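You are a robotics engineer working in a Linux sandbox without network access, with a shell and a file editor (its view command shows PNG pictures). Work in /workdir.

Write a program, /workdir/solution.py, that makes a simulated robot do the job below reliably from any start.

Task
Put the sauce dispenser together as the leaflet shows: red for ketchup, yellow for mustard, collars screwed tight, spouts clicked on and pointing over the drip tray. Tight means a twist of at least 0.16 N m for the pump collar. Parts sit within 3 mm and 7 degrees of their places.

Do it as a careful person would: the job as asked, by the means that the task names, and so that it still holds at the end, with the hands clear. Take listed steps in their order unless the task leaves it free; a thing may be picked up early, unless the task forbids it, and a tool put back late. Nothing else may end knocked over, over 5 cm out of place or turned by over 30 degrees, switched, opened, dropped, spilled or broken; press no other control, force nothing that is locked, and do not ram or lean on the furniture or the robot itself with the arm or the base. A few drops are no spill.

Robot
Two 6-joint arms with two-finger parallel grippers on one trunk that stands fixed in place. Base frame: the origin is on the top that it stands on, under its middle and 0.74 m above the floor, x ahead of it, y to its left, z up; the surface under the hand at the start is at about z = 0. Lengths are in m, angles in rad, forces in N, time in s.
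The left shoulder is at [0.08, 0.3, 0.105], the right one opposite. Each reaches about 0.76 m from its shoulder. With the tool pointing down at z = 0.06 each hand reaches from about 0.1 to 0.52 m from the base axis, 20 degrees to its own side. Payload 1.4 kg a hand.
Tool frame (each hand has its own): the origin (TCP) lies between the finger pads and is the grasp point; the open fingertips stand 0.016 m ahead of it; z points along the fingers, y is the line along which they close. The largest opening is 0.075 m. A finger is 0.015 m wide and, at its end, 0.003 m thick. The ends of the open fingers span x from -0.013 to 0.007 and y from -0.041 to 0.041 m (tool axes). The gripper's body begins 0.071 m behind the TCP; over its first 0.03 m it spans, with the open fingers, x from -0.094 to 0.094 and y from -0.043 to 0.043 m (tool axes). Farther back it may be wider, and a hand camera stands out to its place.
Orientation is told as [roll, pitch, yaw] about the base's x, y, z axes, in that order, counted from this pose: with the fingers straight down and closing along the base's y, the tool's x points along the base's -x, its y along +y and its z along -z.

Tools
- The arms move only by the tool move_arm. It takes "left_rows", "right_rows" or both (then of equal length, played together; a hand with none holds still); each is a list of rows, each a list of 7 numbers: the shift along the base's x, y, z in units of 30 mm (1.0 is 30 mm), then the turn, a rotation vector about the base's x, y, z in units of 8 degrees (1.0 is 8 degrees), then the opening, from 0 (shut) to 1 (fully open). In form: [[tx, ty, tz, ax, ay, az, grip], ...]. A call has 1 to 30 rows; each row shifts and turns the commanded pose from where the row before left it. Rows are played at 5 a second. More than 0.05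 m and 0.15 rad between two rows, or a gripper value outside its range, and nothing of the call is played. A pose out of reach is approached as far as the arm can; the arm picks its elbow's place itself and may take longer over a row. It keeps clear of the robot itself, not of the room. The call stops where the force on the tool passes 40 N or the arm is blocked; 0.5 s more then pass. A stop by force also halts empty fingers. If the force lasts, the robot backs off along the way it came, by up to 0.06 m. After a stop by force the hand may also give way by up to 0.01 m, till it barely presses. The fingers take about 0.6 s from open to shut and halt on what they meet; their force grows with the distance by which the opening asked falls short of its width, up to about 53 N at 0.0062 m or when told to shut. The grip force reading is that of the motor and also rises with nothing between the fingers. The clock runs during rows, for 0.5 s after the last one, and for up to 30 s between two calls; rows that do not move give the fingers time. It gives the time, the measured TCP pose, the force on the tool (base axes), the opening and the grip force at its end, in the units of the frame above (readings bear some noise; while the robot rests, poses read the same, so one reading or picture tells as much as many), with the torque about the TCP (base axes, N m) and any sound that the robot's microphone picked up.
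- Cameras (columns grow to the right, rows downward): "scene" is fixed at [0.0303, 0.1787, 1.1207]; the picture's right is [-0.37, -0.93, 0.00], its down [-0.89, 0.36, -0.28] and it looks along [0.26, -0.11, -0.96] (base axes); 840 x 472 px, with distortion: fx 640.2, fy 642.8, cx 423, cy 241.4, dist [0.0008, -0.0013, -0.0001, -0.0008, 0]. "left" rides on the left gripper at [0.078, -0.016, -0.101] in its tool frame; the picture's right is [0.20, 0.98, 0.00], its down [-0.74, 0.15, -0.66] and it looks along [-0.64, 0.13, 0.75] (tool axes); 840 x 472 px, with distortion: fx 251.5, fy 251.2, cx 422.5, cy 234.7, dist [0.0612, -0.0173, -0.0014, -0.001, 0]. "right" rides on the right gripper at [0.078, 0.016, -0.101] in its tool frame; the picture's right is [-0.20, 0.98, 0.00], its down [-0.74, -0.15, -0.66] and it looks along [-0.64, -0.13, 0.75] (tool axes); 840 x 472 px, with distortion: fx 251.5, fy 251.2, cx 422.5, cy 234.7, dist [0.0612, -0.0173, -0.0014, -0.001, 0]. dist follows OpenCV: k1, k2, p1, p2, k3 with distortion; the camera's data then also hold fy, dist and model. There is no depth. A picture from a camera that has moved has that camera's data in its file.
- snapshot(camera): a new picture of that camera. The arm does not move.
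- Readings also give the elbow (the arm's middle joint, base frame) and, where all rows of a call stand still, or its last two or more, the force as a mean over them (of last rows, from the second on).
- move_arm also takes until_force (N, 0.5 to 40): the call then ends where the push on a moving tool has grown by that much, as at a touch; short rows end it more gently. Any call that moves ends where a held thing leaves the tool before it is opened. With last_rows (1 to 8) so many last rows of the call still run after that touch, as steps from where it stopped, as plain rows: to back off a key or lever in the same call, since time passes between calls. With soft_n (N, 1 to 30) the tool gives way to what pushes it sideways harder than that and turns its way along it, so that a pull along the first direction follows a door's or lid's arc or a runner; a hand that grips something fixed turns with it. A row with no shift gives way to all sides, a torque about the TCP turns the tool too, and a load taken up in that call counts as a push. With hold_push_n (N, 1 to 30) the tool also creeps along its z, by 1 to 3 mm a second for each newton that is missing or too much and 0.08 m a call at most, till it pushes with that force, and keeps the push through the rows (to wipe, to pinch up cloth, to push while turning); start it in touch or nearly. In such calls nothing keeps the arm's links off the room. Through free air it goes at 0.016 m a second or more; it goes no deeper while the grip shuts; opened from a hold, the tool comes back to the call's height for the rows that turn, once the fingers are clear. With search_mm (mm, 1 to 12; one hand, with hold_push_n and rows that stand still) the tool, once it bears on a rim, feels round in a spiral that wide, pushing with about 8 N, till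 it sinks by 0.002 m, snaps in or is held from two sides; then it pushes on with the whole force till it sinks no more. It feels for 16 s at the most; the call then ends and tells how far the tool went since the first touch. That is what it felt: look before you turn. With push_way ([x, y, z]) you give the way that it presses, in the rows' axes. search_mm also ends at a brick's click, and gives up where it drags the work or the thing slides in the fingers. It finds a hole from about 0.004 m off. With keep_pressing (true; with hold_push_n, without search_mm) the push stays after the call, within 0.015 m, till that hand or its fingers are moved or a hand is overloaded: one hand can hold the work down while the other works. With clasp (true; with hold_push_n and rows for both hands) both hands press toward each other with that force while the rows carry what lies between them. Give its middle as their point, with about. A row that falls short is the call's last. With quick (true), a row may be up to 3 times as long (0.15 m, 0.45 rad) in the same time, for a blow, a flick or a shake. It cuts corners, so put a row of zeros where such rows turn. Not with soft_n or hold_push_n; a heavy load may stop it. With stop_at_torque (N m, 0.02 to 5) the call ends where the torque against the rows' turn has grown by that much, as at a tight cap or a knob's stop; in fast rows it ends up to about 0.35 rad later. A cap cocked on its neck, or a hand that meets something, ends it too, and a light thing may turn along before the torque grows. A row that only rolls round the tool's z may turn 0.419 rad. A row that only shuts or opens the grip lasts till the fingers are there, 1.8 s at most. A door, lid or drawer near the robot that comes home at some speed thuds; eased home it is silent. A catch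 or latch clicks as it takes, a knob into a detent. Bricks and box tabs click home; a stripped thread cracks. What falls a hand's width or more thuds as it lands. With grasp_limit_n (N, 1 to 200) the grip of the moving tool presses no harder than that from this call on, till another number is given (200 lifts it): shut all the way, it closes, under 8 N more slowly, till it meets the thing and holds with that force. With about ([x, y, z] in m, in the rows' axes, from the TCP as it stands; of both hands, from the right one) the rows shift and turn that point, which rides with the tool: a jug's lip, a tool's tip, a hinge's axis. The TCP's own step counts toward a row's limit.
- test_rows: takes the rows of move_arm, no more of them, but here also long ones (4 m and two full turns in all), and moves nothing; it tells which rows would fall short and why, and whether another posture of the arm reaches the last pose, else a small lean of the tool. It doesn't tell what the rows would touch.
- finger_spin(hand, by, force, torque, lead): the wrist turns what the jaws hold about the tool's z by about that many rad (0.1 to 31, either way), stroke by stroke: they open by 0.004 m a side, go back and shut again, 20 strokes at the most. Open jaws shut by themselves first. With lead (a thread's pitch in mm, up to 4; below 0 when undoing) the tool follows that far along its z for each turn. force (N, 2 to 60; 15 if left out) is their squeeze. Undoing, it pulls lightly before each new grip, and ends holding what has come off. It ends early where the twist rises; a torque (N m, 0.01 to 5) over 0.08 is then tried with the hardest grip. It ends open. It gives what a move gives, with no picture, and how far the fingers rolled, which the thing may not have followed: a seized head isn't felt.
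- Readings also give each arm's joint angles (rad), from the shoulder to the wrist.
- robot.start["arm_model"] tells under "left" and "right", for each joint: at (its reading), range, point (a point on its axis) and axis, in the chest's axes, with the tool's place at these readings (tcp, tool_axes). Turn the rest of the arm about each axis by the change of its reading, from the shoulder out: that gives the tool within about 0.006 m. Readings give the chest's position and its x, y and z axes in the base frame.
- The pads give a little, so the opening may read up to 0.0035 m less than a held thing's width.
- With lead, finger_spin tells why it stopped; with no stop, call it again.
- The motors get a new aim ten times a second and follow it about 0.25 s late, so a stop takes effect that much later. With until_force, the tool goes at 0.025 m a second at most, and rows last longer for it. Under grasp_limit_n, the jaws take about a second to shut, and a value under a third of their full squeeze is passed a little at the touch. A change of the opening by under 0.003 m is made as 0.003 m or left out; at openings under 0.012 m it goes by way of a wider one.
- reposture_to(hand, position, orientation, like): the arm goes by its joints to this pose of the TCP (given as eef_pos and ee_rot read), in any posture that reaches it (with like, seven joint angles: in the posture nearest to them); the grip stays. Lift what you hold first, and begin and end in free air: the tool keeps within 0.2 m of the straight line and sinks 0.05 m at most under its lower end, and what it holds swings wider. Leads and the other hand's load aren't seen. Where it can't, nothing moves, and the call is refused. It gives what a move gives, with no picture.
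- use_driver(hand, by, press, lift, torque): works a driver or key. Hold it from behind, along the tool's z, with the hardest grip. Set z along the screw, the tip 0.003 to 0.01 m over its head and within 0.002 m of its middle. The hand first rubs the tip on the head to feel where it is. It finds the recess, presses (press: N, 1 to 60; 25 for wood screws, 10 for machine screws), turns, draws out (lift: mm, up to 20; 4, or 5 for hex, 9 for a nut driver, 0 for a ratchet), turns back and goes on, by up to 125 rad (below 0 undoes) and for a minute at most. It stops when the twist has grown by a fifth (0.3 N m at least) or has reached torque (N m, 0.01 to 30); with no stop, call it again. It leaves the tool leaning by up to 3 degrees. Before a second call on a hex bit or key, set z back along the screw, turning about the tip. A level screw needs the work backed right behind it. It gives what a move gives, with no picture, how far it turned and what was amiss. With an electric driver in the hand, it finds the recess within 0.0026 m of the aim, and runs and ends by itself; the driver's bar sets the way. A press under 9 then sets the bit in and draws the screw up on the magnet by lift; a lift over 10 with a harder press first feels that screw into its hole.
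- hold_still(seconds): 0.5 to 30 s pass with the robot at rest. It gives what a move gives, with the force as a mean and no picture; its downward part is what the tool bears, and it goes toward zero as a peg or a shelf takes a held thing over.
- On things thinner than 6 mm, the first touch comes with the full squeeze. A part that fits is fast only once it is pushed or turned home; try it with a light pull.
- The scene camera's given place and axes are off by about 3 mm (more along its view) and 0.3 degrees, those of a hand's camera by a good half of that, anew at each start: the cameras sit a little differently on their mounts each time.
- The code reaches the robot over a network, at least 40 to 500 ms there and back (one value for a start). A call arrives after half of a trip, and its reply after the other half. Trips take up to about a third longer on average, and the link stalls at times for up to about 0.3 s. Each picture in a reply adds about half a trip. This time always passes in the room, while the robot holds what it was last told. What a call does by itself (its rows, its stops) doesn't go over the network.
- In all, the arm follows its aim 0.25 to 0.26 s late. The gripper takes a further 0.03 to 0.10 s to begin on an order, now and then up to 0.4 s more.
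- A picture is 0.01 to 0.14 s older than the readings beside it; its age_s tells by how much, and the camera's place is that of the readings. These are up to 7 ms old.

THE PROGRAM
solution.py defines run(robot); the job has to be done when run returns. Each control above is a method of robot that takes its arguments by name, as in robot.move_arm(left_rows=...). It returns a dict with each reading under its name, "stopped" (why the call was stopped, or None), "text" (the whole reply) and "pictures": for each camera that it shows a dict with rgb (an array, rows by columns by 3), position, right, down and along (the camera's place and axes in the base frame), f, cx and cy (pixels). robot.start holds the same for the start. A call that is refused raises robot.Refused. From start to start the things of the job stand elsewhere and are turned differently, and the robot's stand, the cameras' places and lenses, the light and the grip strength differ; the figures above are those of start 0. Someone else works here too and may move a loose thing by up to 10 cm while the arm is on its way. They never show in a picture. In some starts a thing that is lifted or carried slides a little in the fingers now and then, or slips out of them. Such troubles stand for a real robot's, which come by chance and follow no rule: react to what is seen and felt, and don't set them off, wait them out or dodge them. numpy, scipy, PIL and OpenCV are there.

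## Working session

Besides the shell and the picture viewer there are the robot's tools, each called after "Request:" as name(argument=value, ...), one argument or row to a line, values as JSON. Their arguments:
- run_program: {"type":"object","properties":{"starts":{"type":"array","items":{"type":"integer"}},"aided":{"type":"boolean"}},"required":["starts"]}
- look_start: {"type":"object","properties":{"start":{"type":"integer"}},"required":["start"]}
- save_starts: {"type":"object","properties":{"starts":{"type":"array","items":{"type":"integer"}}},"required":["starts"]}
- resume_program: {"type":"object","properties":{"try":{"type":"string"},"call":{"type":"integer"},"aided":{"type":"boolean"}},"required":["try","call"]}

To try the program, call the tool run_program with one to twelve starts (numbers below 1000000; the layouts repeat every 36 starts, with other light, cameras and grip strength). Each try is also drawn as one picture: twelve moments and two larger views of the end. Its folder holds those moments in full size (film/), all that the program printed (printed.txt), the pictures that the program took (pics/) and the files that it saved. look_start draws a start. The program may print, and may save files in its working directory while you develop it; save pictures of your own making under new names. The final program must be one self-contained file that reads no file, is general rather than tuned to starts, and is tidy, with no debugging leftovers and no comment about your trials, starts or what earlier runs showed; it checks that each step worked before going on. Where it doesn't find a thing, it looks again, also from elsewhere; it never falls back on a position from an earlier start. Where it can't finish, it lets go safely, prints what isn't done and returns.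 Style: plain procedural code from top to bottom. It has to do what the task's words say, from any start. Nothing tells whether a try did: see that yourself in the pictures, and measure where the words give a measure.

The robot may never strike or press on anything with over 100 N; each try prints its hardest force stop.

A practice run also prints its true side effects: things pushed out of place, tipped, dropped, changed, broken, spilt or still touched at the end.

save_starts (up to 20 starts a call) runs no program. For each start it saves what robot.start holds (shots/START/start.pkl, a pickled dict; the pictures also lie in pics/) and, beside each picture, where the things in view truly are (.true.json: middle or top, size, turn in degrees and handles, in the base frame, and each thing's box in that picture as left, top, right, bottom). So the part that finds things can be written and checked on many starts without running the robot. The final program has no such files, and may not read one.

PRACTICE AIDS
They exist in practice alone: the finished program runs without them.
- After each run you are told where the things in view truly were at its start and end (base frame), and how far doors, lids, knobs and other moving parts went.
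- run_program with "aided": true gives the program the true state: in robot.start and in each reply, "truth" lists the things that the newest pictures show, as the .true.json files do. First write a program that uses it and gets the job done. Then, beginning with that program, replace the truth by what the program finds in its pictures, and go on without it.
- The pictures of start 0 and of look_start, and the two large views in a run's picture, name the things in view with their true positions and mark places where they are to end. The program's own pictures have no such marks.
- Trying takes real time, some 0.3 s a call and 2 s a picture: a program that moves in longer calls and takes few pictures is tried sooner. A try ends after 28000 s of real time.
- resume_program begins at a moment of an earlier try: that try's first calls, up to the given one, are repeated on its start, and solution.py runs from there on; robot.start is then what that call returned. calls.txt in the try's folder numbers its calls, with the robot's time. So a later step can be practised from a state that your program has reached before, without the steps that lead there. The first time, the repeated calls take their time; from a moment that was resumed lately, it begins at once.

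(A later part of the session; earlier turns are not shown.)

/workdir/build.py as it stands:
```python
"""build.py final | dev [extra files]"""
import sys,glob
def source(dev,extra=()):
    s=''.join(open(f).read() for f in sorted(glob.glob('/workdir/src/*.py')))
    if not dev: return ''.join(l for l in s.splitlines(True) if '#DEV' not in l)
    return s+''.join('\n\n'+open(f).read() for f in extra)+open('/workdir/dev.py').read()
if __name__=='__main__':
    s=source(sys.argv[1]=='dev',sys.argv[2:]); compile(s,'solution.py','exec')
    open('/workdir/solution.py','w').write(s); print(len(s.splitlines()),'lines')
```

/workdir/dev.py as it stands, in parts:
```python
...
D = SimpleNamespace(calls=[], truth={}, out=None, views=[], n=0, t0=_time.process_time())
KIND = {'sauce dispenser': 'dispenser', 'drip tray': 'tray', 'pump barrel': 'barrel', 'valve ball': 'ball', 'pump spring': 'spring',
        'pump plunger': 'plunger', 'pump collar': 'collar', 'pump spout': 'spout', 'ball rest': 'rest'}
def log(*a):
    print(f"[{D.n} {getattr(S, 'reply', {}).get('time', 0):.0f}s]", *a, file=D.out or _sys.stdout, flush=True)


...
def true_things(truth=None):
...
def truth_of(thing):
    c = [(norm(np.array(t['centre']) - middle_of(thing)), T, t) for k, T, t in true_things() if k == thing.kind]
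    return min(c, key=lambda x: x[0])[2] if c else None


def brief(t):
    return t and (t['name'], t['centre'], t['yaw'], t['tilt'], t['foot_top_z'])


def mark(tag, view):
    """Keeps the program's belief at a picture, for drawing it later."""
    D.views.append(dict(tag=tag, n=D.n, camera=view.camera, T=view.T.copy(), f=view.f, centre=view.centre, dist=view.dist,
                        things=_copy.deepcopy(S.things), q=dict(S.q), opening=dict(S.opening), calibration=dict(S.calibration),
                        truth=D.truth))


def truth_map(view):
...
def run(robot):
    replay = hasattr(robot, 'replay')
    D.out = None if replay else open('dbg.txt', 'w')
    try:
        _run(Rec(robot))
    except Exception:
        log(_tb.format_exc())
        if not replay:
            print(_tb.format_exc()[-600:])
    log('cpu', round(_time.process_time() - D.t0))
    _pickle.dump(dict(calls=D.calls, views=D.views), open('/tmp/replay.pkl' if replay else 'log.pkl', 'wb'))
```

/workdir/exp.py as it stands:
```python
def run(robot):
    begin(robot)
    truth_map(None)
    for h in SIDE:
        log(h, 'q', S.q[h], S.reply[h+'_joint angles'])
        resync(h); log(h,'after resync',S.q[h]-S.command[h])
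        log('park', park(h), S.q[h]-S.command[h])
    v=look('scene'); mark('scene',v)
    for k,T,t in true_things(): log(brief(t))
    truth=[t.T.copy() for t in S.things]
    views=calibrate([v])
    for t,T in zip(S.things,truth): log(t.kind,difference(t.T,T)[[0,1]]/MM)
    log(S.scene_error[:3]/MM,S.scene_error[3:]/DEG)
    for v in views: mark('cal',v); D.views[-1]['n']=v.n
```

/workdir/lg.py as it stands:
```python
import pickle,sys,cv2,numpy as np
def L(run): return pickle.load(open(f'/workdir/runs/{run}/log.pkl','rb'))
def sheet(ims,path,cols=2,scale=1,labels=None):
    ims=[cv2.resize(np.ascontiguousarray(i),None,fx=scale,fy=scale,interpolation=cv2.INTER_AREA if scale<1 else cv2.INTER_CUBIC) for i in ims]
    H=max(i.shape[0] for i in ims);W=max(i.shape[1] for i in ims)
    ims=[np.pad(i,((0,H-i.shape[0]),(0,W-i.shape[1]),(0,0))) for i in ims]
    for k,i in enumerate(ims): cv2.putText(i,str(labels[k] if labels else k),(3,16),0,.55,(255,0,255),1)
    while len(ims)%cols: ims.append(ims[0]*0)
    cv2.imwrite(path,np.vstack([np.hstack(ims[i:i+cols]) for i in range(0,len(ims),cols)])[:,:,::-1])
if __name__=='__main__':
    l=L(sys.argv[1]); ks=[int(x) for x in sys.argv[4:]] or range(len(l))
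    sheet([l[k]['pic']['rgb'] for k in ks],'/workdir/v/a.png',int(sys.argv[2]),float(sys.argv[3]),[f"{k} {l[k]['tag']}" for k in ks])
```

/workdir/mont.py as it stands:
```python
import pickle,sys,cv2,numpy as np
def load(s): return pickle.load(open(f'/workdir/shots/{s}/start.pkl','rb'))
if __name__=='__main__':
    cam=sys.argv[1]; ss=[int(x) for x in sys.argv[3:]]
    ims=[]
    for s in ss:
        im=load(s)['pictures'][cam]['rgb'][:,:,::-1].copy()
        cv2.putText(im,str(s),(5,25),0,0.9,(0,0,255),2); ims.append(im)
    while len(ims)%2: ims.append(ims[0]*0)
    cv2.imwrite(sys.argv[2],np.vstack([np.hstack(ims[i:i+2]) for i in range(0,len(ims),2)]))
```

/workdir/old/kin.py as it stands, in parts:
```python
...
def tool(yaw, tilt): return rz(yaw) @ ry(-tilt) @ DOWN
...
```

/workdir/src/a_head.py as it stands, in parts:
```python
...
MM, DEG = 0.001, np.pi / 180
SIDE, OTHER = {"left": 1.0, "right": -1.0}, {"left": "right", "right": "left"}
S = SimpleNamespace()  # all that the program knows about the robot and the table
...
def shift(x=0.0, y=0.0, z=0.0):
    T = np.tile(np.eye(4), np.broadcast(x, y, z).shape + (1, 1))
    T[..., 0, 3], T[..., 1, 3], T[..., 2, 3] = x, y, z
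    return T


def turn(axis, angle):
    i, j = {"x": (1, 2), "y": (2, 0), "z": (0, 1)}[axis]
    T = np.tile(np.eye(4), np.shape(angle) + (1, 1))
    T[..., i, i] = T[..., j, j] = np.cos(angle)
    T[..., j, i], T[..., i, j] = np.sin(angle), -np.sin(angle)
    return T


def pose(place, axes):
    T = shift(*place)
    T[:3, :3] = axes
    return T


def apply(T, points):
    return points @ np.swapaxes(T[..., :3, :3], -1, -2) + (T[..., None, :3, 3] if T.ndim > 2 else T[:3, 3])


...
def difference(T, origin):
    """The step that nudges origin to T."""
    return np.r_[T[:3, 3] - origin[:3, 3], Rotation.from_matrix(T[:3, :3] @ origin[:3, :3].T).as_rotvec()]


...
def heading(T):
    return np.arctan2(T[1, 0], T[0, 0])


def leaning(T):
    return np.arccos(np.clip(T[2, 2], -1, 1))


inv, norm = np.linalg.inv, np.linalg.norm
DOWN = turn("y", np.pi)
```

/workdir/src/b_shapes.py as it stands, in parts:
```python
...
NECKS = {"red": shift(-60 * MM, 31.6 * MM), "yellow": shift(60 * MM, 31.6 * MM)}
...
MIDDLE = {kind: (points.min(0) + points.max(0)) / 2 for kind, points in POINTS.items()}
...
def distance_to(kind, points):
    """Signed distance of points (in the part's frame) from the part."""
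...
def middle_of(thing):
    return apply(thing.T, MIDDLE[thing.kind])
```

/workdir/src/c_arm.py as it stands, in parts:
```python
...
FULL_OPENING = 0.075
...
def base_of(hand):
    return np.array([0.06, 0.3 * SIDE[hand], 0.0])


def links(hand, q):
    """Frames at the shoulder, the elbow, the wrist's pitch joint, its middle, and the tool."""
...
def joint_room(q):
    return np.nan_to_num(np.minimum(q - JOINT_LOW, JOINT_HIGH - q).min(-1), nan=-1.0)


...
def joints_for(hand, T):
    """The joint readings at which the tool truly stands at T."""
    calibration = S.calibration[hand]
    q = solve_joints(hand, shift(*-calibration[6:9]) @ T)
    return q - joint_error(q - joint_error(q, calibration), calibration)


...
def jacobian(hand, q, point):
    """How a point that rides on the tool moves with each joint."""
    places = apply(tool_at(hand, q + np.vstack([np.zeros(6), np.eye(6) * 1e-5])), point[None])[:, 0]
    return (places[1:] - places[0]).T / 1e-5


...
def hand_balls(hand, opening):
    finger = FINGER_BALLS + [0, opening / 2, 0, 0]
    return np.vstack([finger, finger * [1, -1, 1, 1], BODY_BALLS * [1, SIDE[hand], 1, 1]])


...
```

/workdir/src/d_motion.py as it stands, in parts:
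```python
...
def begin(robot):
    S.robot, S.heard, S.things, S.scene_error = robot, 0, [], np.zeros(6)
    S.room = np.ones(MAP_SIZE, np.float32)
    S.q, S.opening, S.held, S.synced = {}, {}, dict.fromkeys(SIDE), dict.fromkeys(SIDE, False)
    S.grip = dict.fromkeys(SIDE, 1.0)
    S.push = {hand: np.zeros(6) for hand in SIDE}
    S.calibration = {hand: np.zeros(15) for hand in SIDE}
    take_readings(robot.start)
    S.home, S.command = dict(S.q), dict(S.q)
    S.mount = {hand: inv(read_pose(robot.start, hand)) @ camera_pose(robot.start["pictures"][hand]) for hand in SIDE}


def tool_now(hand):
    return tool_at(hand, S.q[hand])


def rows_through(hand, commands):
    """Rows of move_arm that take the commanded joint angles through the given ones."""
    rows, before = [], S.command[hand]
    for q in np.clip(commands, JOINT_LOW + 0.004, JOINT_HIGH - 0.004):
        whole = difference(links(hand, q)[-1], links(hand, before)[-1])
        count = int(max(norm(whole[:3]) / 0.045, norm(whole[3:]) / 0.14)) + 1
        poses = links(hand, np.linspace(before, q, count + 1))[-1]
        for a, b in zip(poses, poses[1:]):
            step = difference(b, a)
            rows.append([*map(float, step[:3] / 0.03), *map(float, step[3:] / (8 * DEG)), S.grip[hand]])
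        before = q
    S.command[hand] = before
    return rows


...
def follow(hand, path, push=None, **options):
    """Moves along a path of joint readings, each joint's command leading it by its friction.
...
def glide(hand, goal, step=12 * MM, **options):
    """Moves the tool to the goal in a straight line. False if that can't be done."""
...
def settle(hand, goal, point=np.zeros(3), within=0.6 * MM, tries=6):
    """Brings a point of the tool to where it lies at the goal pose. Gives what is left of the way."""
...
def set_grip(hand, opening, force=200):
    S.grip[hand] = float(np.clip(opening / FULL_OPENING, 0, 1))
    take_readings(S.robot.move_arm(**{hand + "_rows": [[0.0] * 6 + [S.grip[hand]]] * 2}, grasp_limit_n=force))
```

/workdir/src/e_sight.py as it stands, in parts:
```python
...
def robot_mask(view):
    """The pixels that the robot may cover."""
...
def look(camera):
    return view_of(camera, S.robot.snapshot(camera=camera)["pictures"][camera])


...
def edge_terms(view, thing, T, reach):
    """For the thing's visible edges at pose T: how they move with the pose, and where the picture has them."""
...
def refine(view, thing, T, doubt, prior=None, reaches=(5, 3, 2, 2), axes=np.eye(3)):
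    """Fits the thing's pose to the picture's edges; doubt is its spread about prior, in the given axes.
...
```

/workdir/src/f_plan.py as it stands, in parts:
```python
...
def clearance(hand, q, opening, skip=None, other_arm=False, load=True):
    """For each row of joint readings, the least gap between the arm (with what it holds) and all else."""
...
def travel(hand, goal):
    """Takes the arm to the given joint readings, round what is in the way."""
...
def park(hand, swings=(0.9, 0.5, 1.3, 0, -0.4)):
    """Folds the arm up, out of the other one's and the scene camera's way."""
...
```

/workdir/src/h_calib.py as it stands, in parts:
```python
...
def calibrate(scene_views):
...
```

```bash
cd /workdir; python - <<'EOF'
p='/workdir/src/d_motion.py'; s=open(p).read()
old=s[s.index("        whole = difference(links(hand, q)[-1]"):s.index("        before = q\n    S.command")]
new='''        for count in range(1, 200):
            poses = links(hand, np.linspace(before, q, count + 1))[-1]
            shifts = np.diff(poses[:, :3, 3], axis=0)
            turns = Rotation.from_matrix(poses[1:, :3, :3] @ np.swapaxes(poses[:-1, :3, :3], 1, 2)).as_rotvec()
            if norm(shifts, axis=1).max() < 0.048 and norm(turns, axis=1).max() < 0.145:
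                break
        rows += np.c_[shifts / 0.03, turns / (8 * DEG), [S.grip[hand]] * count].tolist()
'''
open(p,'w').write(s.replace(old,new))
p='/workdir/dev.py'; s=open(p).read()
s=s.replace("replay = hasattr(robot, 'replay')","replay = type(robot).__name__ == 'Replay'")
open(p,'w').write(s)
EOF
cat > show.py <<'EOF'
"""show.py RUN [-s scale] [-c cols] [-z x0,y0,x1,y1] [-r] idx...   (no idx: list)"""
import sys,pickle,glob,argparse
import build
from lg import sheet
exec(compile(build.source(True,['exp.py'] if 'def run(' not in build.source(True).split('= DEV')[0] else []),'sol','exec'))
def logof(run): return pickle.load(open(f'/workdir/runs/{run}/log.pkl','rb'))
def rgb_of(run,n,cam): return cv2.imread(f'/workdir/runs/{run}/pics/{n:03d}_{cam}.png')[:,:,::-1].copy()
class _R:
    def __init__(s,start): s.start=start
def restore(run,lg,m):
    begin(_R(lg['calls'][0][2]))
    S.things,S.q,S.opening,S.calibration=m['things'],dict(m['q']),m['opening'],m['calibration']
    S.dispenser=next((t for t in S.things if t.kind=='dispenser'),None)
    rgb=rgb_of(run,m['n'],m['camera'])
    v=SimpleNamespace(camera=m['camera'],T=m['T'],f=m['f'],centre=m['centre'],dist=m['dist'],rgb=rgb,colours=None,n=m['n'],image=cv2.GaussianBlur(rgb.astype(np.float32),(0,0),.6))
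    v.q=S.q.get(m['camera']); v.robot=robot_mask(v)
    return v
def overlay(v,sc=1,robot=True,dots=True,gain=1.0):
    im=cv2.resize(np.clip(v.rgb*gain,0,255).astype(np.uint8),None,fx=sc,fy=sc,interpolation=cv2.INTER_CUBIC)
    if robot:
        cs,_=cv2.findContours(cv2.resize(v.robot.astype(np.uint8),None,fx=sc,fy=sc,interpolation=0),cv2.RETR_LIST,cv2.CHAIN_APPROX_NONE); cv2.drawContours(im,cs,-1,(255,0,255),1)
    for t in S.things if dots else []:
        e=edge_terms(v,t,t.T,2)
        if e:
            for u in e.pixels: cv2.circle(im,tuple(np.round((u+.5)*sc-.5).astype(int)),0 if sc<2.5 else 1,(0,255,0) if t.state!='held' else (0,255,255),-1)
    return im
if __name__=='__main__':
    ap=argparse.ArgumentParser();ap.add_argument('run');ap.add_argument('idx',nargs='*',type=int);ap.add_argument('-s',type=float,default=1);ap.add_argument('-c',type=int,default=2)
    ap.add_argument('-z');ap.add_argument('-r',action='store_true');ap.add_argument('-p',action='store_true');ap.add_argument('-g',type=float,default=1.0);a=ap.parse_args()
    lg=logof(a.run)
    if not a.idx: print(' '.join(f"{m['n']}:{m['tag']}" for m in lg['views'])); sys.exit()
    ims=[];labels=[]
    for n in a.idx:
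        m=[m for m in lg['views'] if m['n']==n][-1]
        im=overlay(restore(a.run,lg,m),a.s,a.r,not a.p,a.g)
        if a.z: x0,y0,x1,y1=[int(int(x)*a.s) for x in a.z.split(',')]; im=im[y0:y1,x0:x1]
        ims.append(im);labels.append(f"{n} {m['tag']}")
    sheet(ims,'/workdir/v/a.png',a.c,1,labels)
EOF
cp /tmp/replay.pkl runs/007_start4/log.pkl 2>/dev/null; ls -la /tmp/replay.pkl runs/007_start4/ runs/007_start4/pics | head -50; python build.py dev exp.py
```

```text
-rw-r--r-- 1 agent agent 3720361 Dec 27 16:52 /tmp/replay.pkl

runs/007_start4/:
total 4944
drwxr-xr-x  4 agent agent    4096 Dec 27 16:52 .
drwxr-xr-x 10 agent agent    4096 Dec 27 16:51 ..
-rw-r--r--  1 agent agent     507 Jan  1  1970 calls.txt
drwxr-xr-x  2 agent agent    4096 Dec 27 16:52 film
-rw-r--r--  1 agent agent 1266765 Jan  1  1970 film.png
-rw-r--r--  1 agent agent 3720361 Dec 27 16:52 log.pkl
drwxr-xr-x  2 agent agent    4096 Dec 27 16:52 pics
-rw-r--r--  1 agent agent    2247 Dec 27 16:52 printed.txt
-rw-r--r--  1 agent agent   43248 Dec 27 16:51 solution.py

runs/007_start4/pics:
total 6592
drwxr-xr-x 2 agent agent   4096 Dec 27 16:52 .
drwxr-xr-x 4 agent agent   4096 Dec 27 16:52 ..
-rw-r--r-- 1 agent agent    275 Jan  1  1970 000_left.json
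-rw-r--r-- 1 agent agent 469706 Jan  1  1970 000_left.png
-rw-r--r-- 1 agent agent    277 Jan  1  1970 000_right.json
-rw-r--r-- 1 agent agent 460659 Jan  1  1970 000_right.png
-rw-r--r-- 1 agent agent    278 Jan  1  1970 000_scene.json
-rw-r--r-- 1 agent agent 511445 Jan  1  1970 000_scene.png
-rw-r--r-- 1 agent agent    278 Jan  1  1970 006_scene.json
-rw-r--r-- 1 agent agent 499144 Jan  1  1970 006_scene.png
-rw-r--r-- 1 agent agent    278 Jan  1  1970 008_left.json
-rw-r--r-- 1 agent agent 481547 Jan  1  1970 008_left.png
-rw-r--r-- 1 agent agent    277 Jan  1  1970 011_left.json
-rw-r--r-- 1 agent agent 476354 Jan  1  1970 011_left.png
-rw-r--r-- 1 agent agent    278 Jan  1  1970 013_left.json
-rw-r--r-- 1 agent agent 478112 Jan  1  1970 013_left.png
-rw-r--r-- 1 agent agent    278 Jan  1  1970 015_left.json
-rw-r--r-- 1 agent agent 468914 Jan  1  1970 015_left.png
-rw-r--r-- 1 agent agent    275 Jan  1  1970 018_left.json
-rw-r--r-- 1 agent agent 467397 Jan  1  1970 018_left.png
-rw-r--r-- 1 agent agent    277 Jan  1  1970 022_right.json
-rw-r--r-- 1 agent agent 480999 Jan  1  1970 022_right.png
-rw-r--r-- 1 agent agent    276 Jan  1  1970 024_right.json
-rw-r--r-- 1 agent agent 461087 Jan  1  1970 024_right.png
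-rw-r--r-- 1 agent agent    273 Jan  1  1970 026_right.json
-rw-r--r-- 1 agent agent 469566 Jan  1  1970 026_right.png
-rw-r--r-- 1 agent agent    276 Jan  1  1970 029_right.json
-rw-r--r-- 1 agent agent 468968 Jan  1  1970 029_right.png
-rw-r--r-- 1 agent agent    275 Jan  1  1970 031_right.json
-rw-r--r-- 1 agent agent 464390 Jan  1  1970 031_right.png
954 lines
```

Request:
run_program(
  starts=[0],
  aided=true,
)

```text
start 0: the program ran to its end; ended at 45 s after 27 calls; force stops 0; side effects: none; picture: runs/008_start0/film.png
truly, at the start (base frame, m): sauce dispenser middle [0.396, 0.134, 0.052], turned 85.0 degrees; drip tray middle [0.473, 0.344, 0.011], turned -3.0 degrees; pump barrel middle [0.54, 0.259, 0.049], turned -147.0 degrees; valve ball middle [0.519, 0.075, 0.01], turned -111.0 degrees; pump spring middle [0.258, 0.087, 0.02], turned -92.0 degrees; pump plunger middle [0.524, -0.046, 0.04], turned 95.0 degrees; pump barrel middle [0.305, -0.194, 0.049], turned 51.0 degrees; valve ball middle [0.395, -0.306, 0.01], turned -9.0 degrees; pump spring middle [0.187, -0.01, 0.02], turned 145.0 degrees; pump plunger middle [0.517, 0.028, 0.04], turned 177.0 degrees; pump collar middle [0.331, 0.485, 0.02], turned -11.0 degrees; pump spout middle [0.174, 0.399, 0.015], turned 13.0 degrees; pump collar middle [0.388, -0.233, 0.02], turned -86.0 degrees; pump spout middle [0.507, -0.301, 0.015], turned 32.0 degrees; ball rest middle [0.48, -0.16, 0.007], turned -90.0 degrees; leaflet middle [0.695, 0.19, 0.133], turned -91.0 degrees
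truly, at the end (base frame, m): sauce dispenser middle [0.396, 0.134, 0.052], turned 85.0 degrees; drip tray middle [0.473, 0.344, 0.011], turned -3.0 degrees; pump barrel middle [0.54, 0.259, 0.049], turned -147.0 degrees; valve ball middle [0.519, 0.075, 0.01], turned -111.0 degrees; pump spring middle [0.258, 0.087, 0.02], turned -92.0 degrees; pump plunger middle [0.524, -0.046, 0.04], turned 95.0 degrees; pump barrel middle [0.305, -0.194, 0.049], turned 51.0 degrees; valve ball middle [0.395, -0.306, 0.01], turned -9.0 degrees; pump spring middle [0.187, -0.01, 0.02], turned 145.0 degrees; pump plunger middle [0.517, 0.028, 0.04], turned 177.0 degrees; pump collar middle [0.331, 0.485, 0.02], turned -11.0 degrees; pump spout middle [0.174, 0.399, 0.015], turned 13.0 degrees; pump collar middle [0.388, -0.233, 0.02], turned -86.0 degrees; pump spout middle [0.507, -0.301, 0.015], turned 32.0 degrees
```

```bash
cd /workdir; grep -v "^\[5 " runs/008_start0/dbg.txt; ls runs/008_start0/pics | grep png | tr '\n' ' '; cat runs/008_start0/calls.txt | tr '\n' ';'; python show.py 008_start0
```

```text
[0 0s] left q [-0.012  0.433  1.322  1.391 -0.021  0.02 ] [0.012, 0.431, 0.0, 1.323, 1.393, 1.55, 0.021]
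[1 1s] left after resync [-0.     0.    -0.    -0.    -0.001 -0.001]
[2 4s] park True [ 0.002  0.008 -0.018  0.032  0.019  0.012]
[2 4s] right q [ 0.01   0.446  1.288  1.408  0.019 -0.015] [0.01, 0.443, 0.0, 1.292, 1.408, 1.552, 0.016]
[3 4s] right after resync [0. 0. 0. 0. 0. 0.]
[4 7s] park True [ 0.037  0.008 -0.014  0.029 -0.043 -0.025]
[27 45s] calibration [0.82 0.8  0.79 0.84 0.78 0.81 0.82 0.78 0.84 0.79 0.82] {'left': (array([-0.19, -0.38, -0.16, -4.08, -0.24,  4.78]), array([-17.5,   3.4,   0.4,  -1.5,  -0.8,  -0.9])), 'right': (array([ 0.31, -0.17,  0.11, -2.4 , -0.89, -0.77]), array([-10.5,   1.3,   0.1,   0.6,  -0.8,   0.6]))}
[27 45s] dispenser [-0.014  0.926]
[27 45s] tray [ 1.151 -0.117]
[27 45s] barrel [-0.292  0.992]
[27 45s] ball [-2.116  0.276]
[27 45s] spring [0. 0.]
[27 45s] plunger [-1.117  1.059]
[27 45s] barrel [-0.48  -0.094]
[27 45s] ball [0.386 7.034]
[27 45s] spring [0. 0.]
[27 45s] plunger [-0.958  0.847]
[27 45s] collar [-0.665  1.573]
[27 45s] spout [-1.728  2.049]
[27 45s] collar [-0.258  0.447]
[27 45s] spout [ 0.355 -0.25 ]
[27 45s] rest [-0.241  0.802]
[27 45s] [ 3.789 -1.759  1.14 ] [ 0.182  0.011 -0.033]
[27 45s] cpu 8
000_left.png 000_right.png 000_scene.png 006_scene.png 008_left.png 011_left.png 013_left.png 016_left.png 018_left.png 023_right.png 025_right.png 028_right.png 030_right.png 032_right.png 1 0.8 s reposture_to;2 3.5 s move_arm;3 4.4 s reposture_to;4 7.3 s move_arm;5 7.4 s snapshot;6 10.4 s move_arm;7 10.6 s snapshot;8 12.6 s move_arm;9 12.8 s snapshot;10 15.6 s move_arm;11 15.8 s snapshot;12 18.0 s move_arm;13 18.1 s snapshot;14 20.1 s move_arm;15 20.3 s snapshot;16 23.9 s move_arm;17 30.6 s move_arm;18 30.8 s snapshot;19 32.9 s move_arm;20 33.1 s snapshot;21 35.9 s move_arm;22 36.0 s snapshot;23 38.5 s move_arm;24 38.7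 s snapshot;25 40.9 s move_arm;26 41.0 s snapshot;27 45.0 s move_arm;5:scene 5:cal 7:cal 9:cal 11:cal 13:cal 15:cal 18:cal 20:cal 22:cal 24:cal 26:cal
```

```bash
cd /workdir; python - <<'EOF'
p='/workdir/show.py'; s=open(p).read()
s=s.replace("""def rgb_of(run,n,cam): return cv2.imread(f'/workdir/runs/{run}/pics/{n:03d}_{cam}.png')[:,:,::-1].copy()""",
"""import functools,os
@functools.lru_cache(None)
def files_of(run):
    fs=sorted((f for f in glob.glob(f'/workdir/runs/{run}/pics/*.png') if int(os.path.basename(f).split('_')[0])>0),key=lambda f:int(os.path.basename(f).split('_')[0]))
    ns=[p['rgb'] for c in logof(run)['calls'][1:] if isinstance(c[2],dict) for p in (c[2].get('pictures') or {}).values()]
    if len(fs)!=len(ns): print('PICTURE COUNT',len(fs),len(ns))
    return dict(zip(ns,fs))
def rgb_of(run,n,cam): return cv2.imread(files_of(run)[n] if n else f'/workdir/runs/{run}/pics/000_{cam}.png')[:,:,::-1].copy()""")
open(p,'w').write(s)
p='/workdir/dev.py'; s=open(p).read()
s=s.replace("dict(tag=tag, n=D.n,","dict(tag=tag, n=view.n,")
open(p,'w').write(s)
EOF
python show.py 008_start0 5 7 9 13 18 24 -r
```

```text
(no output)
```

View /workdir/v/a.png

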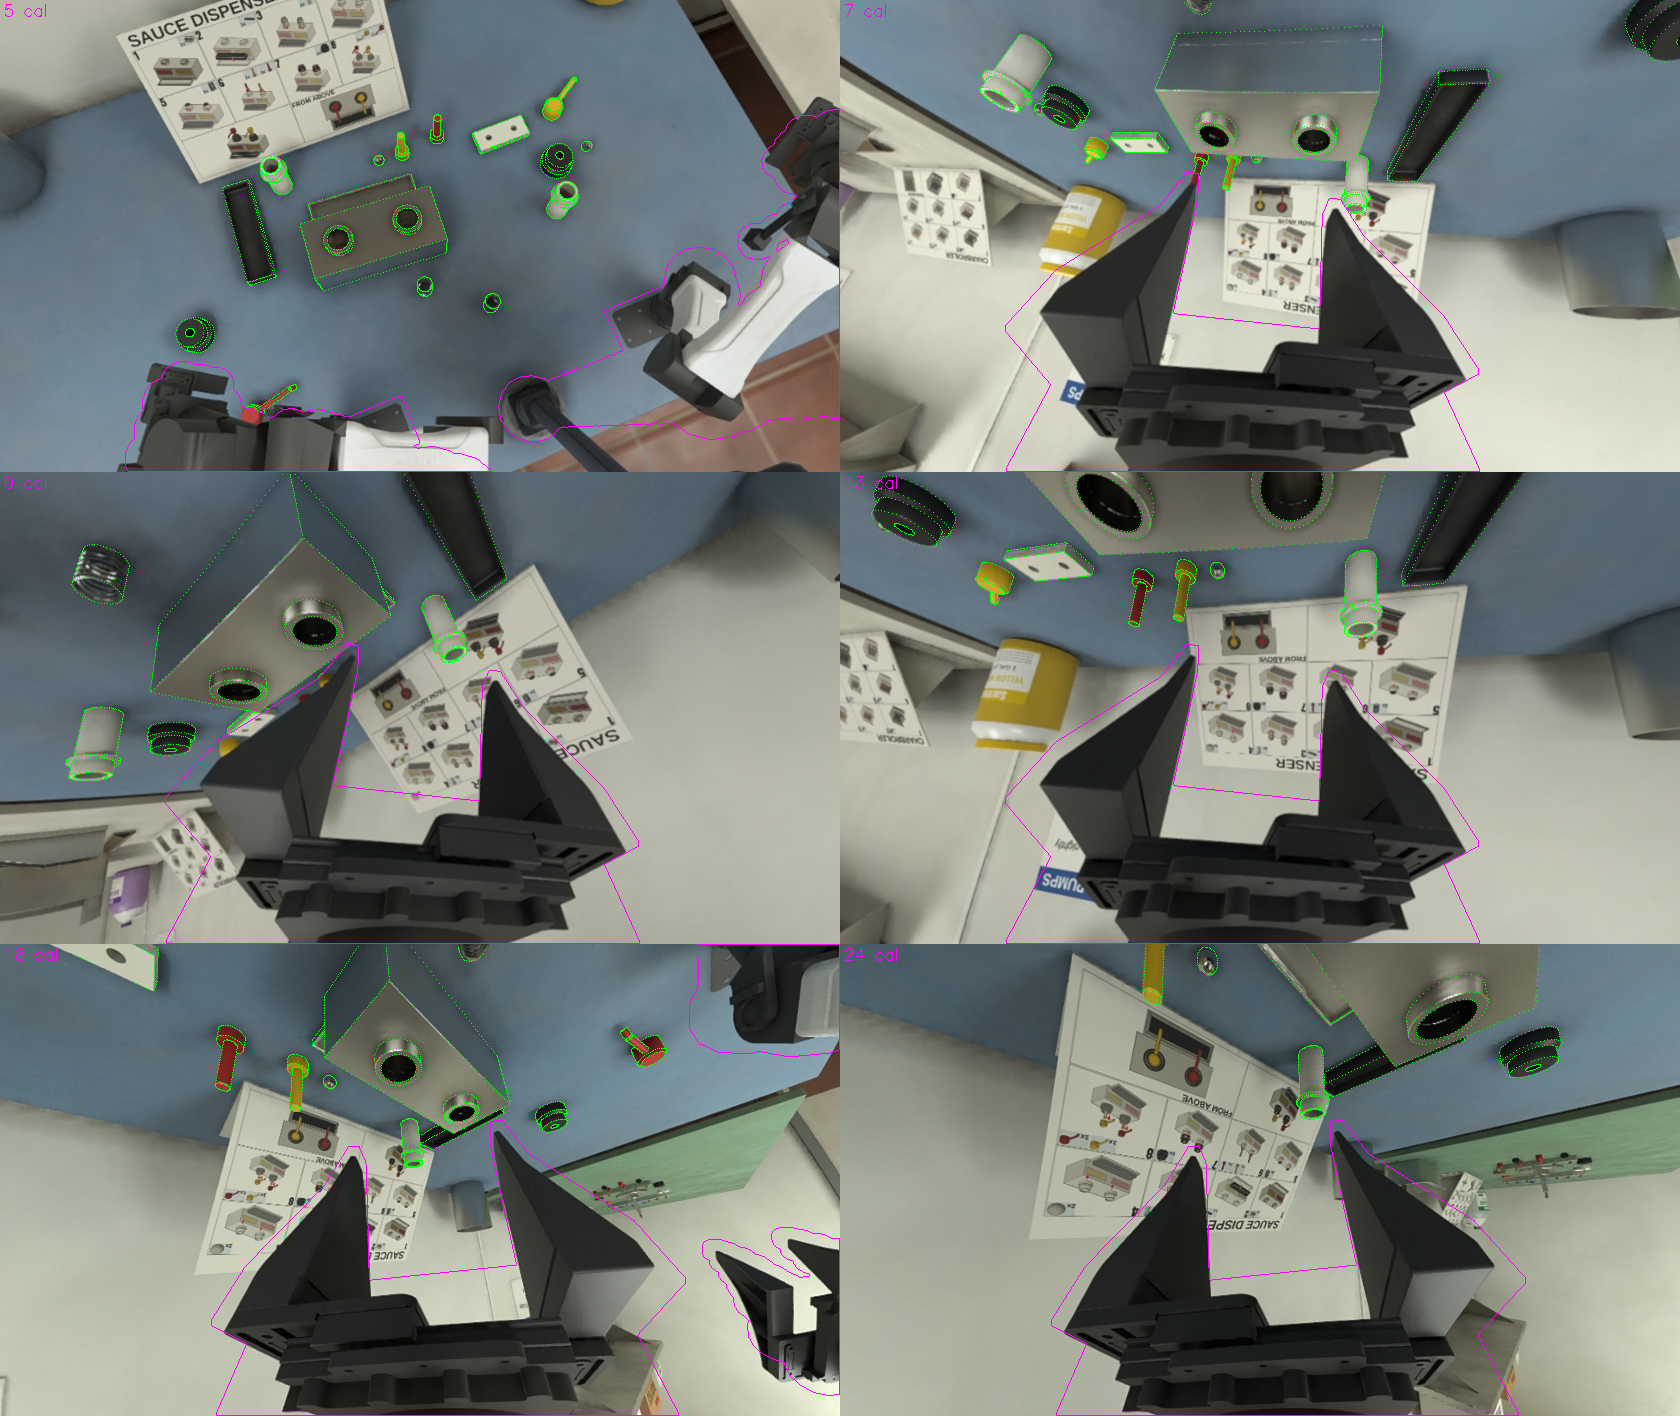

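```bash
cd /workdir; cat > src/i_grasp.py <<'EOF'


# ---------------------------------------------------------------- choosing grasps

TILTS = np.array([-15, 0, 12, 24, 35, 45, 55, 65, 75]) * DEG
SPINS = turn("z", np.arange(24) * 15 * DEG)
BACK_OFF = 45 * MM


def grips(places, tilts=TILTS, pad=(1, 0, 8)):
    """Tool poses with the pad on each place (a frame on the part, closing along its y), at each tilt."""
    tools = turn("y", -tilts) @ DOWN @ shift(*np.multiply(pad, -MM))
    return (np.reshape(places, (-1, 1, 4, 4)) @ tools).reshape(-1, 4, 4)


def part(width, force, holds, alike, seat, entry, release=0):
    """How a part is handled.

    holds: tool poses in its frame. alike: the turns that leave it as it is.
    seat, entry: the height of its foot when it is home, and where it first meets its place.
    release: how far above its seat it is let go.
    """
    return SimpleNamespace(width=width * MM, force=force, holds=holds, alike=alike, seat=seat * MM, entry=entry * MM, release=release * MM)


TRAY_WALLS = [shift(x * MM, -23 * MM, 19 * MM) for x in (0, -35, 35, -70, 70)] + [shift(93 * MM, 0, 19 * MM) @ turn("z", np.pi / 2)]
SPOUT_HOLDS = grips(shift(z=14 * MM) @ turn("z", np.add.outer([90, 270], [0, -20, 20, -40, 40]) * DEG))
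SPOUT_HOLDS = SPOUT_HOLDS[distance_to("spout", apply(SPOUT_HOLDS, hand_balls("left", 36 * MM)[:, :3])).min(1) > 1.5 * MM]
PARTS = {
    "tray": part(2, 200, grips([wall @ SPINS[::12] for wall in TRAY_WALLS]), SPINS[::12], 1, 9, 1),
    "barrel": part(36, 200, grips(shift(z=91 * MM)), SPINS, 29, 104, 2),
    "ball": part(19, 25, grips(shift(z=9.5 * MM), TILTS[1:2], (2, 0, 11)),
                 (SPINS[:, None] @ shift(z=9.5 * MM) @ turn("y", -TILTS) @ shift(z=-9.5 * MM)).reshape(-1, 4, 4), 35, 126, 91),
    "spring": part(26, 25, grips(shift(z=32 * MM)), SPINS, 50, 126, 58),
    "plunger": part(13, 200, grips(shift(z=68 * MM)), SPINS, 90, 126, 2),
    "collar": part(47.4, 200, grips(shift(z=34 * MM)), SPINS, 100, 170, 0),
    "spout": part(34, 200, SPOUT_HOLDS, SPINS[:1], 150, 170, 0),
}


def open_for(kind):
    return min(PARTS[kind].width + (20 if kind == "tray" else 30) * MM, FULL_OPENING)


def strain(hand, tools, opening, skip):
    """How awkward each tool pose is; infinite where the hand can't go."""
    q = joints_for(hand, tools)
    room, cost = joint_room(q), np.full(len(tools), np.inf)
    can = room > 0.035
    if can.any():
        gap = clearance(hand, q[can], opening, skip, load=False)
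        reach = norm(tools[can, :2, 3] - base_of(hand)[:2], axis=1)
        awkward = 0.03 / room[can] + 0.004 / (np.maximum(gap, 0) + 0.002) + 0.3 * q[can, 4] ** 2 + 0.05 * q[can, 5] ** 2 + reach ** 2
        cost[can] = np.where(gap > 0, awkward, np.inf)
    return cost


def ways_to_hold(hand, thing, T, rise):
    """For each hold of the thing at pose T: the cost of its best version, and that tool pose.

    The hand must also be able to back off, and to lift the thing by rise.
    """
    how = PARTS[thing.kind]
    tools = (T @ how.alike[:, None] @ how.holds).reshape(-1, 4, 4)
    cost = 0.5 * np.arccos(-tools[:, 2, 2].clip(-1, 1)) ** 2
    for poses, opening in ((tools, open_for(thing.kind)), (shift(z=rise) @ tools, how.width), (tools @ shift(z=-BACK_OFF), open_for(thing.kind))):
        left = np.isfinite(cost)
        cost[left] += strain(hand, poses[left], opening, thing) / 2
    cost = cost.reshape(len(how.alike), -1)
    best = cost.argmin(0), np.arange(cost.shape[1])
    off_centre = norm(how.holds[:, :2, 3], axis=1) * 6 * (thing.kind == "tray")
    return cost[best] + off_centre, tools.reshape(*cost.shape, 4, 4)[best]


def plan_move(thing, goal, rise, hands=tuple(SIDE)):
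    """The cheapest way for one hand to take the thing and put it at the goal."""
    plans = []
    for hand in hands:
        take_cost, take = ways_to_hold(hand, thing, thing.T, 35 * MM)
        put_cost, put = ways_to_hold(hand, thing, goal, rise)
        k = (take_cost + put_cost).argmin()
        plans.append(SimpleNamespace(cost=take_cost[k] + put_cost[k], hand=hand, hold=inv(thing.T) @ take[k], put=put[k]))
    return min(plans, key=lambda plan: plan.cost)
EOF
cat > exp.py <<'EOF'
def nudge(hand, point, way, push=None, rows=1):
    step = np.r_[np.linalg.solve(jacobian(hand, S.q[hand], point)[:, :3], way), 0, 0, 0]
    return follow(hand, [S.q[hand] + step * k / rows for k in range(1, rows + 1)], push)

def see_loose(hand, thing, tag):
    view = look(hand)
    T, match = refine(view, thing, thing.T, [5*MM,5*MM,.7*MM,.3*DEG,.3*DEG,5*DEG], reaches=(8,5,3,2,2))
    log('  see', tag, thing.kind, round(match,2), difference(T, thing.T)[:3]/MM, 'truth err', (apply(T,MIDDLE[thing.kind])-truth_of(thing)['centre'])/MM)
    if thing.kind not in ('ball','spring'): thing.T = T
    else: thing.T = shift(*truth_of(thing)['centre'][:2])
    mark(tag, view)

def see_held(view, thing):
    hand=view.camera; tool=tool_now(hand)
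    T, match = refine(view, thing, thing.T, [1.5*MM]*3+[.5*DEG,2*DEG,.5*DEG], prior=tool@thing.taken, axes=tool[:3,:3], reaches=(6,4,3,2,2))
    if thing.kind!='spring': thing.T, thing.in_hand = T, inv(tool)@T
    d=difference(inv(tool)@T,thing.taken)
    log('  held', round(match,2), d[:3]/MM, d[3:]/DEG, 'truth err', (middle_of(thing)-truth_of(thing)['centre'])/MM, brief(truth_of(thing)))

def see_dispenser(view):
    d=S.dispenser
    T, match = refine(view, d, d.T, [2*MM,2*MM,1*MM,.3*DEG,.3*DEG,.5*DEG], prior=shift(*d.T[:2,3])@turn('z',heading(d.T)))
    log('  disp', round(match,2), (middle_of(d)-truth_of(d)['centre'])/MM, '->', (apply(T,MIDDLE['dispenser'])-truth_of(d)['centre'])/MM, T[:2,2]/DEG)
    d.T=T
    for t in S.things:
        if t.state=='fitted': t.T=T@t.seat

def pick(plan, thing):
    hand, how = plan.hand, PARTS[thing.kind]
    park(OTHER[hand])
    set_grip(hand, open_for(thing.kind))
    assert travel(hand, joints_for(hand, thing.T @ plan.hold @ shift(z=-BACK_OFF)))
    see_loose(hand, thing, 'pre')
    settle(hand, thing.T @ plan.hold @ shift(z=-BACK_OFF*.8), within=2*MM)
    glide(hand, thing.T @ plan.hold)
    log('  settle', settle(hand, thing.T @ plan.hold, within=1*MM)/MM)
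    see_loose(hand, thing, 'at')
    log('  settle', settle(hand, thing.T @ plan.hold, within=1*MM)/MM)
    set_grip(hand, 0, how.force)
    log('  closed', S.opening[hand], S.reply[hand+'_grasp_force'])
    in_hand = inv(tool_now(hand)) @ thing.T
    want = inv(plan.hold)
    off = apply(in_hand, plan.hold[:3,3])
    in_hand = shift(y=-off[1]) @ in_hand
    thing.in_hand = thing.taken = in_hand; thing.state='held'; S.held[hand]=thing
    glide(hand, shift(z=35*MM) @ tool_now(hand))
    view=look(hand); see_held(view, thing); mark('lifted', view)

def release(hand, extra=30):
    thing=S.held[hand]
    set_grip(hand, open_for(thing.kind))
    S.held[hand]=None; thing.state='fitted'
    glide(hand, tool_now(hand) @ shift(z=-BACK_OFF))

def fit(thing, seat):
    how=PARTS[thing.kind]
    up = how.entry-how.seat-how.release+10*MM
    plan=plan_move(thing, S.dispenser.T@seat@shift(z=how.seat+how.release), up)
    hand=plan.hand
    log('PLAN',thing.kind,hand,round(plan.cost,2),'tilt',np.arccos(-plan.put[2,2])/DEG, joints_for(hand,plan.put))
    if not np.isfinite(plan.cost): return
    pick(plan, thing)
    spun = inv(S.dispenser.T@seat@shift(z=how.seat+how.release)) @ plan.put @ inv(plan.hold)
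    if thing.kind=='ball': pass
    place=lambda z: S.dispenser.T@seat@shift(z=z)@spun
    assert travel(hand, joints_for(hand, place(how.entry+22*MM)@inv(thing.in_hand)))
    tip=lambda: apply(thing.in_hand, apply(inv(spun),np.zeros(3)))
    for z in (10,5,3):
        log('  settle', settle(hand, place(how.entry+z*MM)@inv(thing.in_hand), tip(), within=.4*MM)/MM)
        view=look(hand); see_held(view,thing); see_dispenser(view); mark('hover',view)
    log('  settle', settle(hand, place(how.entry+2*MM)@inv(thing.in_hand), tip(), within=.3*MM)/MM)
    for k in range(30):
        at=apply(inv(S.dispenser.T@seat)@tool_now(hand),tip())
        left=at[2]-how.seat-how.release
        log('  at',at/MM,S.reply[hand+'_force'], 'lean',round(leaning(thing.T@inv(spun))/DEG,1))
        if left<.7*MM: break
        if k and before-at[2]<.3*step:
            log('  BLOCKED'); break
        before=at[2]
        step=min(left,(3 if at[2]>how.entry-5*MM else 12)*MM)
        if step>5*MM: glide(hand, place(at[2]-step)@inv(thing.in_hand), step=4*MM)
        else: nudge(hand,tip(),apply(place(at[2]-step)@inv(spun),np.zeros(3))-apply(tool_now(hand),tip()))
    view=look(hand); see_held(view,thing); mark('down',view)
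    thing.seat=seat@shift(z=how.seat)
    release(hand); thing.T=S.dispenser.T@thing.seat
    view=look(hand); see_dispenser(view); mark('left',view)
    log('RESULT',brief(truth_of(thing)), apply(inv(S.dispenser.T@seat),np.array(truth_of(thing)['centre']))/MM)

def run(robot):
    begin(robot)
    truth_map(None)
    for h in SIDE: park(h)
    v=look('scene')
    calibrate([v])
    for t,(k,T,_) in zip(S.things,true_things()):
        if k=='ball': t.T=T
    fit(next(t for t in S.things if t.kind=='tray'), shift(y=-51.5*MM))
    for kind in ('barrel','ball','spring','plunger'):
        for c,t in zip(NECKS,[t for t in S.things if t.kind==kind]):
            fit(t,NECKS[c])
EOF
python build.py dev exp.py && cat > pl.py <<'EOF'
import sys,time
from show import *
import json
from mont import load
for s in range(36):
    st=load(s); begin(_R(st)) if 0 else None
    class R: start=st
    begin(R); D.truth=json.load(open(f'shots/{s}/pics/000_scene.true.json'))['things']; truth_map(None)
    out=[];t0=time.time()
    for kind,how in PARTS.items():
        for c,t in zip(NECKS,[t for t in S.things if t.kind==kind]):
            seat=shift(y=-.0515) if kind=='tray' else NECKS[c]
            p=plan_move(t,S.dispenser.T@seat@shift(z=how.seat+how.release),how.entry-how.seat-how.release+.01)
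            out.append(f"{kind[:3]}:{p.hand[0]}{np.arccos(-p.put[2,2])/DEG:.0f}/{p.cost:.1f}" if np.isfinite(p.cost) else f"{kind[:3]}:---")
    print(s,' '.join(out),round(time.time()-t0,1))
EOF
python pl.py
```

```text
1123 lines
0 tra:l12/2.0 bar:l35/1.4 bar:l35/1.4 bal:l24/1.8 bal:r45/1.6 spr:l24/1.0 spr:l24/0.9 plu:r35/1.5 plu:l24/1.4 col:l24/1.0 col:r55/2.5 spo:--- spo:--- 0.6
1 tra:l12/2.2 bar:r24/1.1 bar:l35/1.4 bal:r24/1.3 bal:r24/1.1 spr:l12/0.9 spr:r35/1.4 plu:r24/0.8 plu:l24/1.0 col:r24/1.0 spo:l24/1.1 spo:l24/1.7 0.6
2 tra:l12/1.7 bar:l24/1.0 bar:l24/1.2 bal:l24/1.3 bal:l24/1.0 spr:l12/0.9 spr:l12/1.0 plu:l24/1.0 plu:l24/0.9 col:l24/0.8 col:l24/1.0 spo:l24/1.2 spo:l24/1.1 0.5
3 tra:--- bar:l35/1.6 bar:l24/1.0 bal:l35/1.5 bal:l24/1.5 spr:l35/1.3 spr:l24/0.9 plu:r45/2.0 plu:--- col:--- col:l24/1.1 spo:l35/2.0 spo:--- 0.5
4 tra:l12/1.9 bar:l24/1.1 bar:r24/1.0 bal:r35/1.4 bal:r24/1.4 spr:l35/1.9 spr:r45/2.2 plu:r35/1.5 plu:l35/1.4 col:l24/1.0 col:r24/1.0 spo:l24/1.1 spo:l35/1.6 0.5
5 tra:l12/1.7 bar:l24/1.1 bar:r24/1.2 bal:r35/1.8 bal:l35/2.6 spr:l24/1.1 spr:r24/1.0 plu:r35/1.3 plu:r24/1.2 col:l24/1.2 col:r24/1.1 spo:--- spo:--- 0.6
6 tra:l0/1.6 bar:l24/1.0 bar:l24/1.1 bal:r24/1.3 bal:r24/1.2 spr:l35/1.3 spr:r24/0.9 plu:r35/1.6 plu:r24/1.2 col:l24/1.0 col:r24/1.0 spo:l24/1.1 spo:--- 0.6
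7 tra:--- bar:l35/1.4 bar:l35/1.5 bal:l24/1.4 bal:l24/1.4 spr:l24/0.9 spr:l24/0.9 plu:l35/1.2 plu:l24/1.1 col:l45/1.7 col:l24/1.1 spo:--- spo:l24/1.3 0.5
8 tra:l24/2.1 bar:l24/1.4 bar:r24/1.0 bal:r24/1.2 bal:r24/1.2 spr:l24/1.0 spr:r24/0.9 plu:r35/1.5 plu:l24/1.0 col:l24/1.0 col:r24/1.1 spo:--- spo:r24/2.2 0.6
9 tra:l24/2.5 bar:l24/0.9 bar:l35/1.5 bal:r24/1.1 bal:r35/1.3 spr:l24/0.9 spr:l24/1.7 plu:r24/1.2 plu:l24/0.9 col:l24/1.0 col:l45/1.8 spo:l24/1.4 spo:l24/1.4 0.6
10 tra:l12/2.2 bar:l24/1.4 bar:r24/1.1 bal:--- bal:r24/1.0 spr:l24/1.1 spr:r35/1.7 plu:r24/1.3 plu:l24/0.9 col:l24/1.3 col:r24/1.0 spo:l24/1.3 spo:r24/1.1 0.6
11 tra:l12/1.6 bar:l24/1.0 bar:l24/1.0 bal:l24/1.3 bal:r24/1.5 spr:l12/1.0 spr:l24/1.2 plu:l24/1.1 plu:l35/1.4 col:r45/1.7 spo:l24/1.7 spo:r24/1.2 0.5
12 tra:l45/3.6 bar:l24/1.2 bar:l24/1.3 bal:l24/1.4 bal:l24/1.2 spr:l24/1.0 spr:r24/1.1 plu:l24/1.4 plu:l35/1.4 col:--- col:l24/1.1 spo:l24/1.3 spo:--- 0.5
13 tra:l24/2.1 bar:l35/1.6 bar:l45/1.6 bal:r35/1.4 bal:r45/1.8 spr:l35/1.4 spr:l12/1.2 plu:r35/1.5 plu:l24/0.9 col:l24/0.9 col:l55/2.2 spo:l24/1.4 spo:--- 0.6
14 tra:l24/2.4 bar:l35/1.5 bar:r24/1.1 bal:r35/1.9 bal:r24/1.6 spr:l24/1.3 spr:r35/1.5 plu:l24/1.0 plu:l35/1.2 col:l24/1.0 col:r24/1.1 spo:--- spo:l35/1.7 0.6
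15 tra:l35/2.8 bar:r24/1.0 bar:r24/1.1 bal:r24/1.1 bal:r24/1.0 spr:r24/0.9 spr:r24/1.4 plu:r24/0.8 plu:r24/1.1 col:r35/1.3 col:r24/0.9 spo:r24/1.5 spo:r24/1.4 0.6
16 tra:l35/2.3 bar:l24/1.0 bar:r35/1.3 bal:l24/1.8 bal:r24/1.9 spr:r35/1.5 spr:--- plu:r45/1.6 plu:l35/1.2 col:l24/1.0 col:r35/1.2 spo:l24/1.3 spo:r24/1.7 0.5
17 tra:l12/2.3 bar:l35/1.4 bar:r24/1.1 bal:r35/1.4 bal:l24/2.1 spr:l15/1.5 spr:--- plu:r35/1.9 plu:l35/1.2 col:l24/1.0 col:r24/1.2 spo:l24/1.2 spo:--- 0.5
18 tra:l0/2.2 bar:l24/1.3 bar:l35/1.5 bal:l24/1.4 bal:r35/1.7 spr:l24/1.3 spr:l24/1.0 plu:l45/1.7 plu:l24/1.0 col:l24/1.0 col:r35/1.4 spo:--- spo:r35/2.0 0.5
19 tra:l12/1.8 bar:l35/1.4 bar:r35/1.3 bal:l24/1.2 bal:r24/1.4 spr:l24/1.0 spr:l24/1.1 plu:l24/0.9 plu:l24/1.0 col:l24/1.0 col:r35/1.2 spo:l24/1.3 spo:--- 0.6
20 tra:l0/1.6 bar:l24/1.0 bar:r45/1.7 bal:l24/1.6 bal:r35/1.8 spr:l24/0.9 spr:l35/2.0 plu:l45/1.7 plu:l24/1.2 col:l24/1.9 col:l24/1.3 spo:l24/1.1 spo:r45/2.2 0.5
21 tra:l0/1.8 bar:l24/0.9 bar:r24/1.2 bal:r35/1.7 bal:r24/1.4 spr:l12/0.9 spr:l24/1.1 plu:r35/1.3 plu:l24/1.2 col:l24/1.6 col:r24/1.1 spo:l24/1.4 spo:--- 0.6
22 tra:l24/2.2 bar:r24/1.0 bar:r24/1.2 bal:r24/2.9 bal:r24/1.2 spr:r12/1.1 spr:r12/0.8 plu:r35/1.3 plu:l24/1.0 col:r24/1.3 col:r24/0.9 spo:l35/1.6 spo:r24/1.6 0.6
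23 tra:l12/1.9 bar:r24/1.3 bar:r24/0.9 bal:r24/1.6 bal:r24/1.3 spr:r24/1.2 spr:r24/1.1 plu:r24/0.9 plu:r35/1.3 col:l35/1.3 col:r24/0.9 spo:l24/1.6 spo:l45/2.6 0.6
24 tra:l0/2.2 bar:l24/1.0 bar:r24/1.1 bal:l24/1.6 bal:r24/1.5 spr:l24/1.0 spr:r45/1.8 plu:l35/1.4 plu:l24/0.9 col:l24/1.0 col:r24/1.4 spo:--- spo:l24/1.6 0.5
25 tra:--- bar:l35/1.6 bar:l24/1.1 bal:l24/1.4 bal:r35/1.4 spr:l24/1.1 spr:l24/1.2 plu:l35/1.3 plu:l24/1.1 col:l35/1.5 col:r35/1.3 spo:--- spo:--- 0.5
26 tra:l0/2.1 bar:l24/1.0 bar:l35/1.4 bal:r35/1.7 bal:r45/1.9 spr:l24/0.8 spr:l24/1.1 plu:l24/1.0 plu:l35/1.4 col:l24/1.0 col:l45/1.8 spo:--- spo:l24/1.3 0.5
27 tra:l24/2.2 bar:l24/0.9 bar:l35/1.6 bal:r35/1.8 bal:r55/1.8 spr:l24/1.1 spr:l24/1.3 plu:l35/1.3 plu:l35/1.2 col:l24/1.0 col:r55/2.4 spo:l45/2.7 spo:--- 0.5
28 tra:l12/1.7 bar:l45/1.8 bar:r24/1.4 bal:r35/1.4 bal:r24/1.1 spr:l35/1.4 spr:r24/1.0 plu:r45/1.5 plu:l35/1.3 col:l45/1.8 col:r24/1.0 spo:l45/2.2 spo:l35/1.4 0.5
29 tra:l0/2.1 bar:l24/1.0 bar:r35/1.6 bal:r24/1.1 bal:r24/1.2 spr:l24/0.9 spr:l24/1.2 plu:l24/0.9 plu:l24/0.9 col:l24/0.8 col:l24/1.2 spo:l24/1.3 spo:--- 0.6
30 tra:l24/2.2 bar:l24/1.1 bar:r35/1.3 bal:r24/1.2 bal:r24/1.3 spr:l24/1.2 spr:r24/0.9 plu:r24/1.0 plu:r24/1.1 col:l24/0.9 col:r24/0.9 spo:l24/1.2 spo:l35/2.7 0.6
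31 tra:l0/1.5 bar:l24/1.1 bar:l24/1.0 bal:r35/1.4 bal:l24/1.4 spr:l12/1.1 spr:l24/1.1 plu:l24/0.9 plu:l24/0.8 col:l24/0.9 col:r35/1.3 spo:l24/1.6 spo:r24/1.4 0.6
32 tra:l12/1.9 bar:l24/1.0 bar:l24/1.1 bal:r24/1.4 bal:r24/1.4 spr:l24/0.9 spr:r24/1.1 plu:r24/0.9 plu:l24/0.9 col:l24/0.9 col:r24/1.1 spo:l24/1.2 spo:--- 0.7
33 tra:l0/2.9 bar:l24/1.1 bar:r24/1.1 bal:l24/1.5 bal:r24/1.6 spr:l24/1.1 spr:l12/1.3 plu:l24/1.3 plu:l24/1.1 col:r55/2.4 col:r24/1.2 spo:--- spo:--- 0.7
34 tra:l24/1.9 bar:l24/1.1 bar:l24/1.1 bal:l24/0.9 bal:l24/0.9 spr:l12/0.8 spr:l12/0.8 plu:l24/1.0 plu:l24/0.9 col:--- col:l24/0.9 spo:l35/2.3 spo:--- 0.5
35 tra:l24/2.9 bar:l24/0.9 bar:l35/1.4 bal:r45/1.8 bal:r35/1.8 spr:l12/0.9 spr:l35/1.7 plu:l24/1.0 plu:l35/1.5 col:l24/1.0 col:r45/1.7 spo:l24/1.1 spo:l35/1.8 0.6
```

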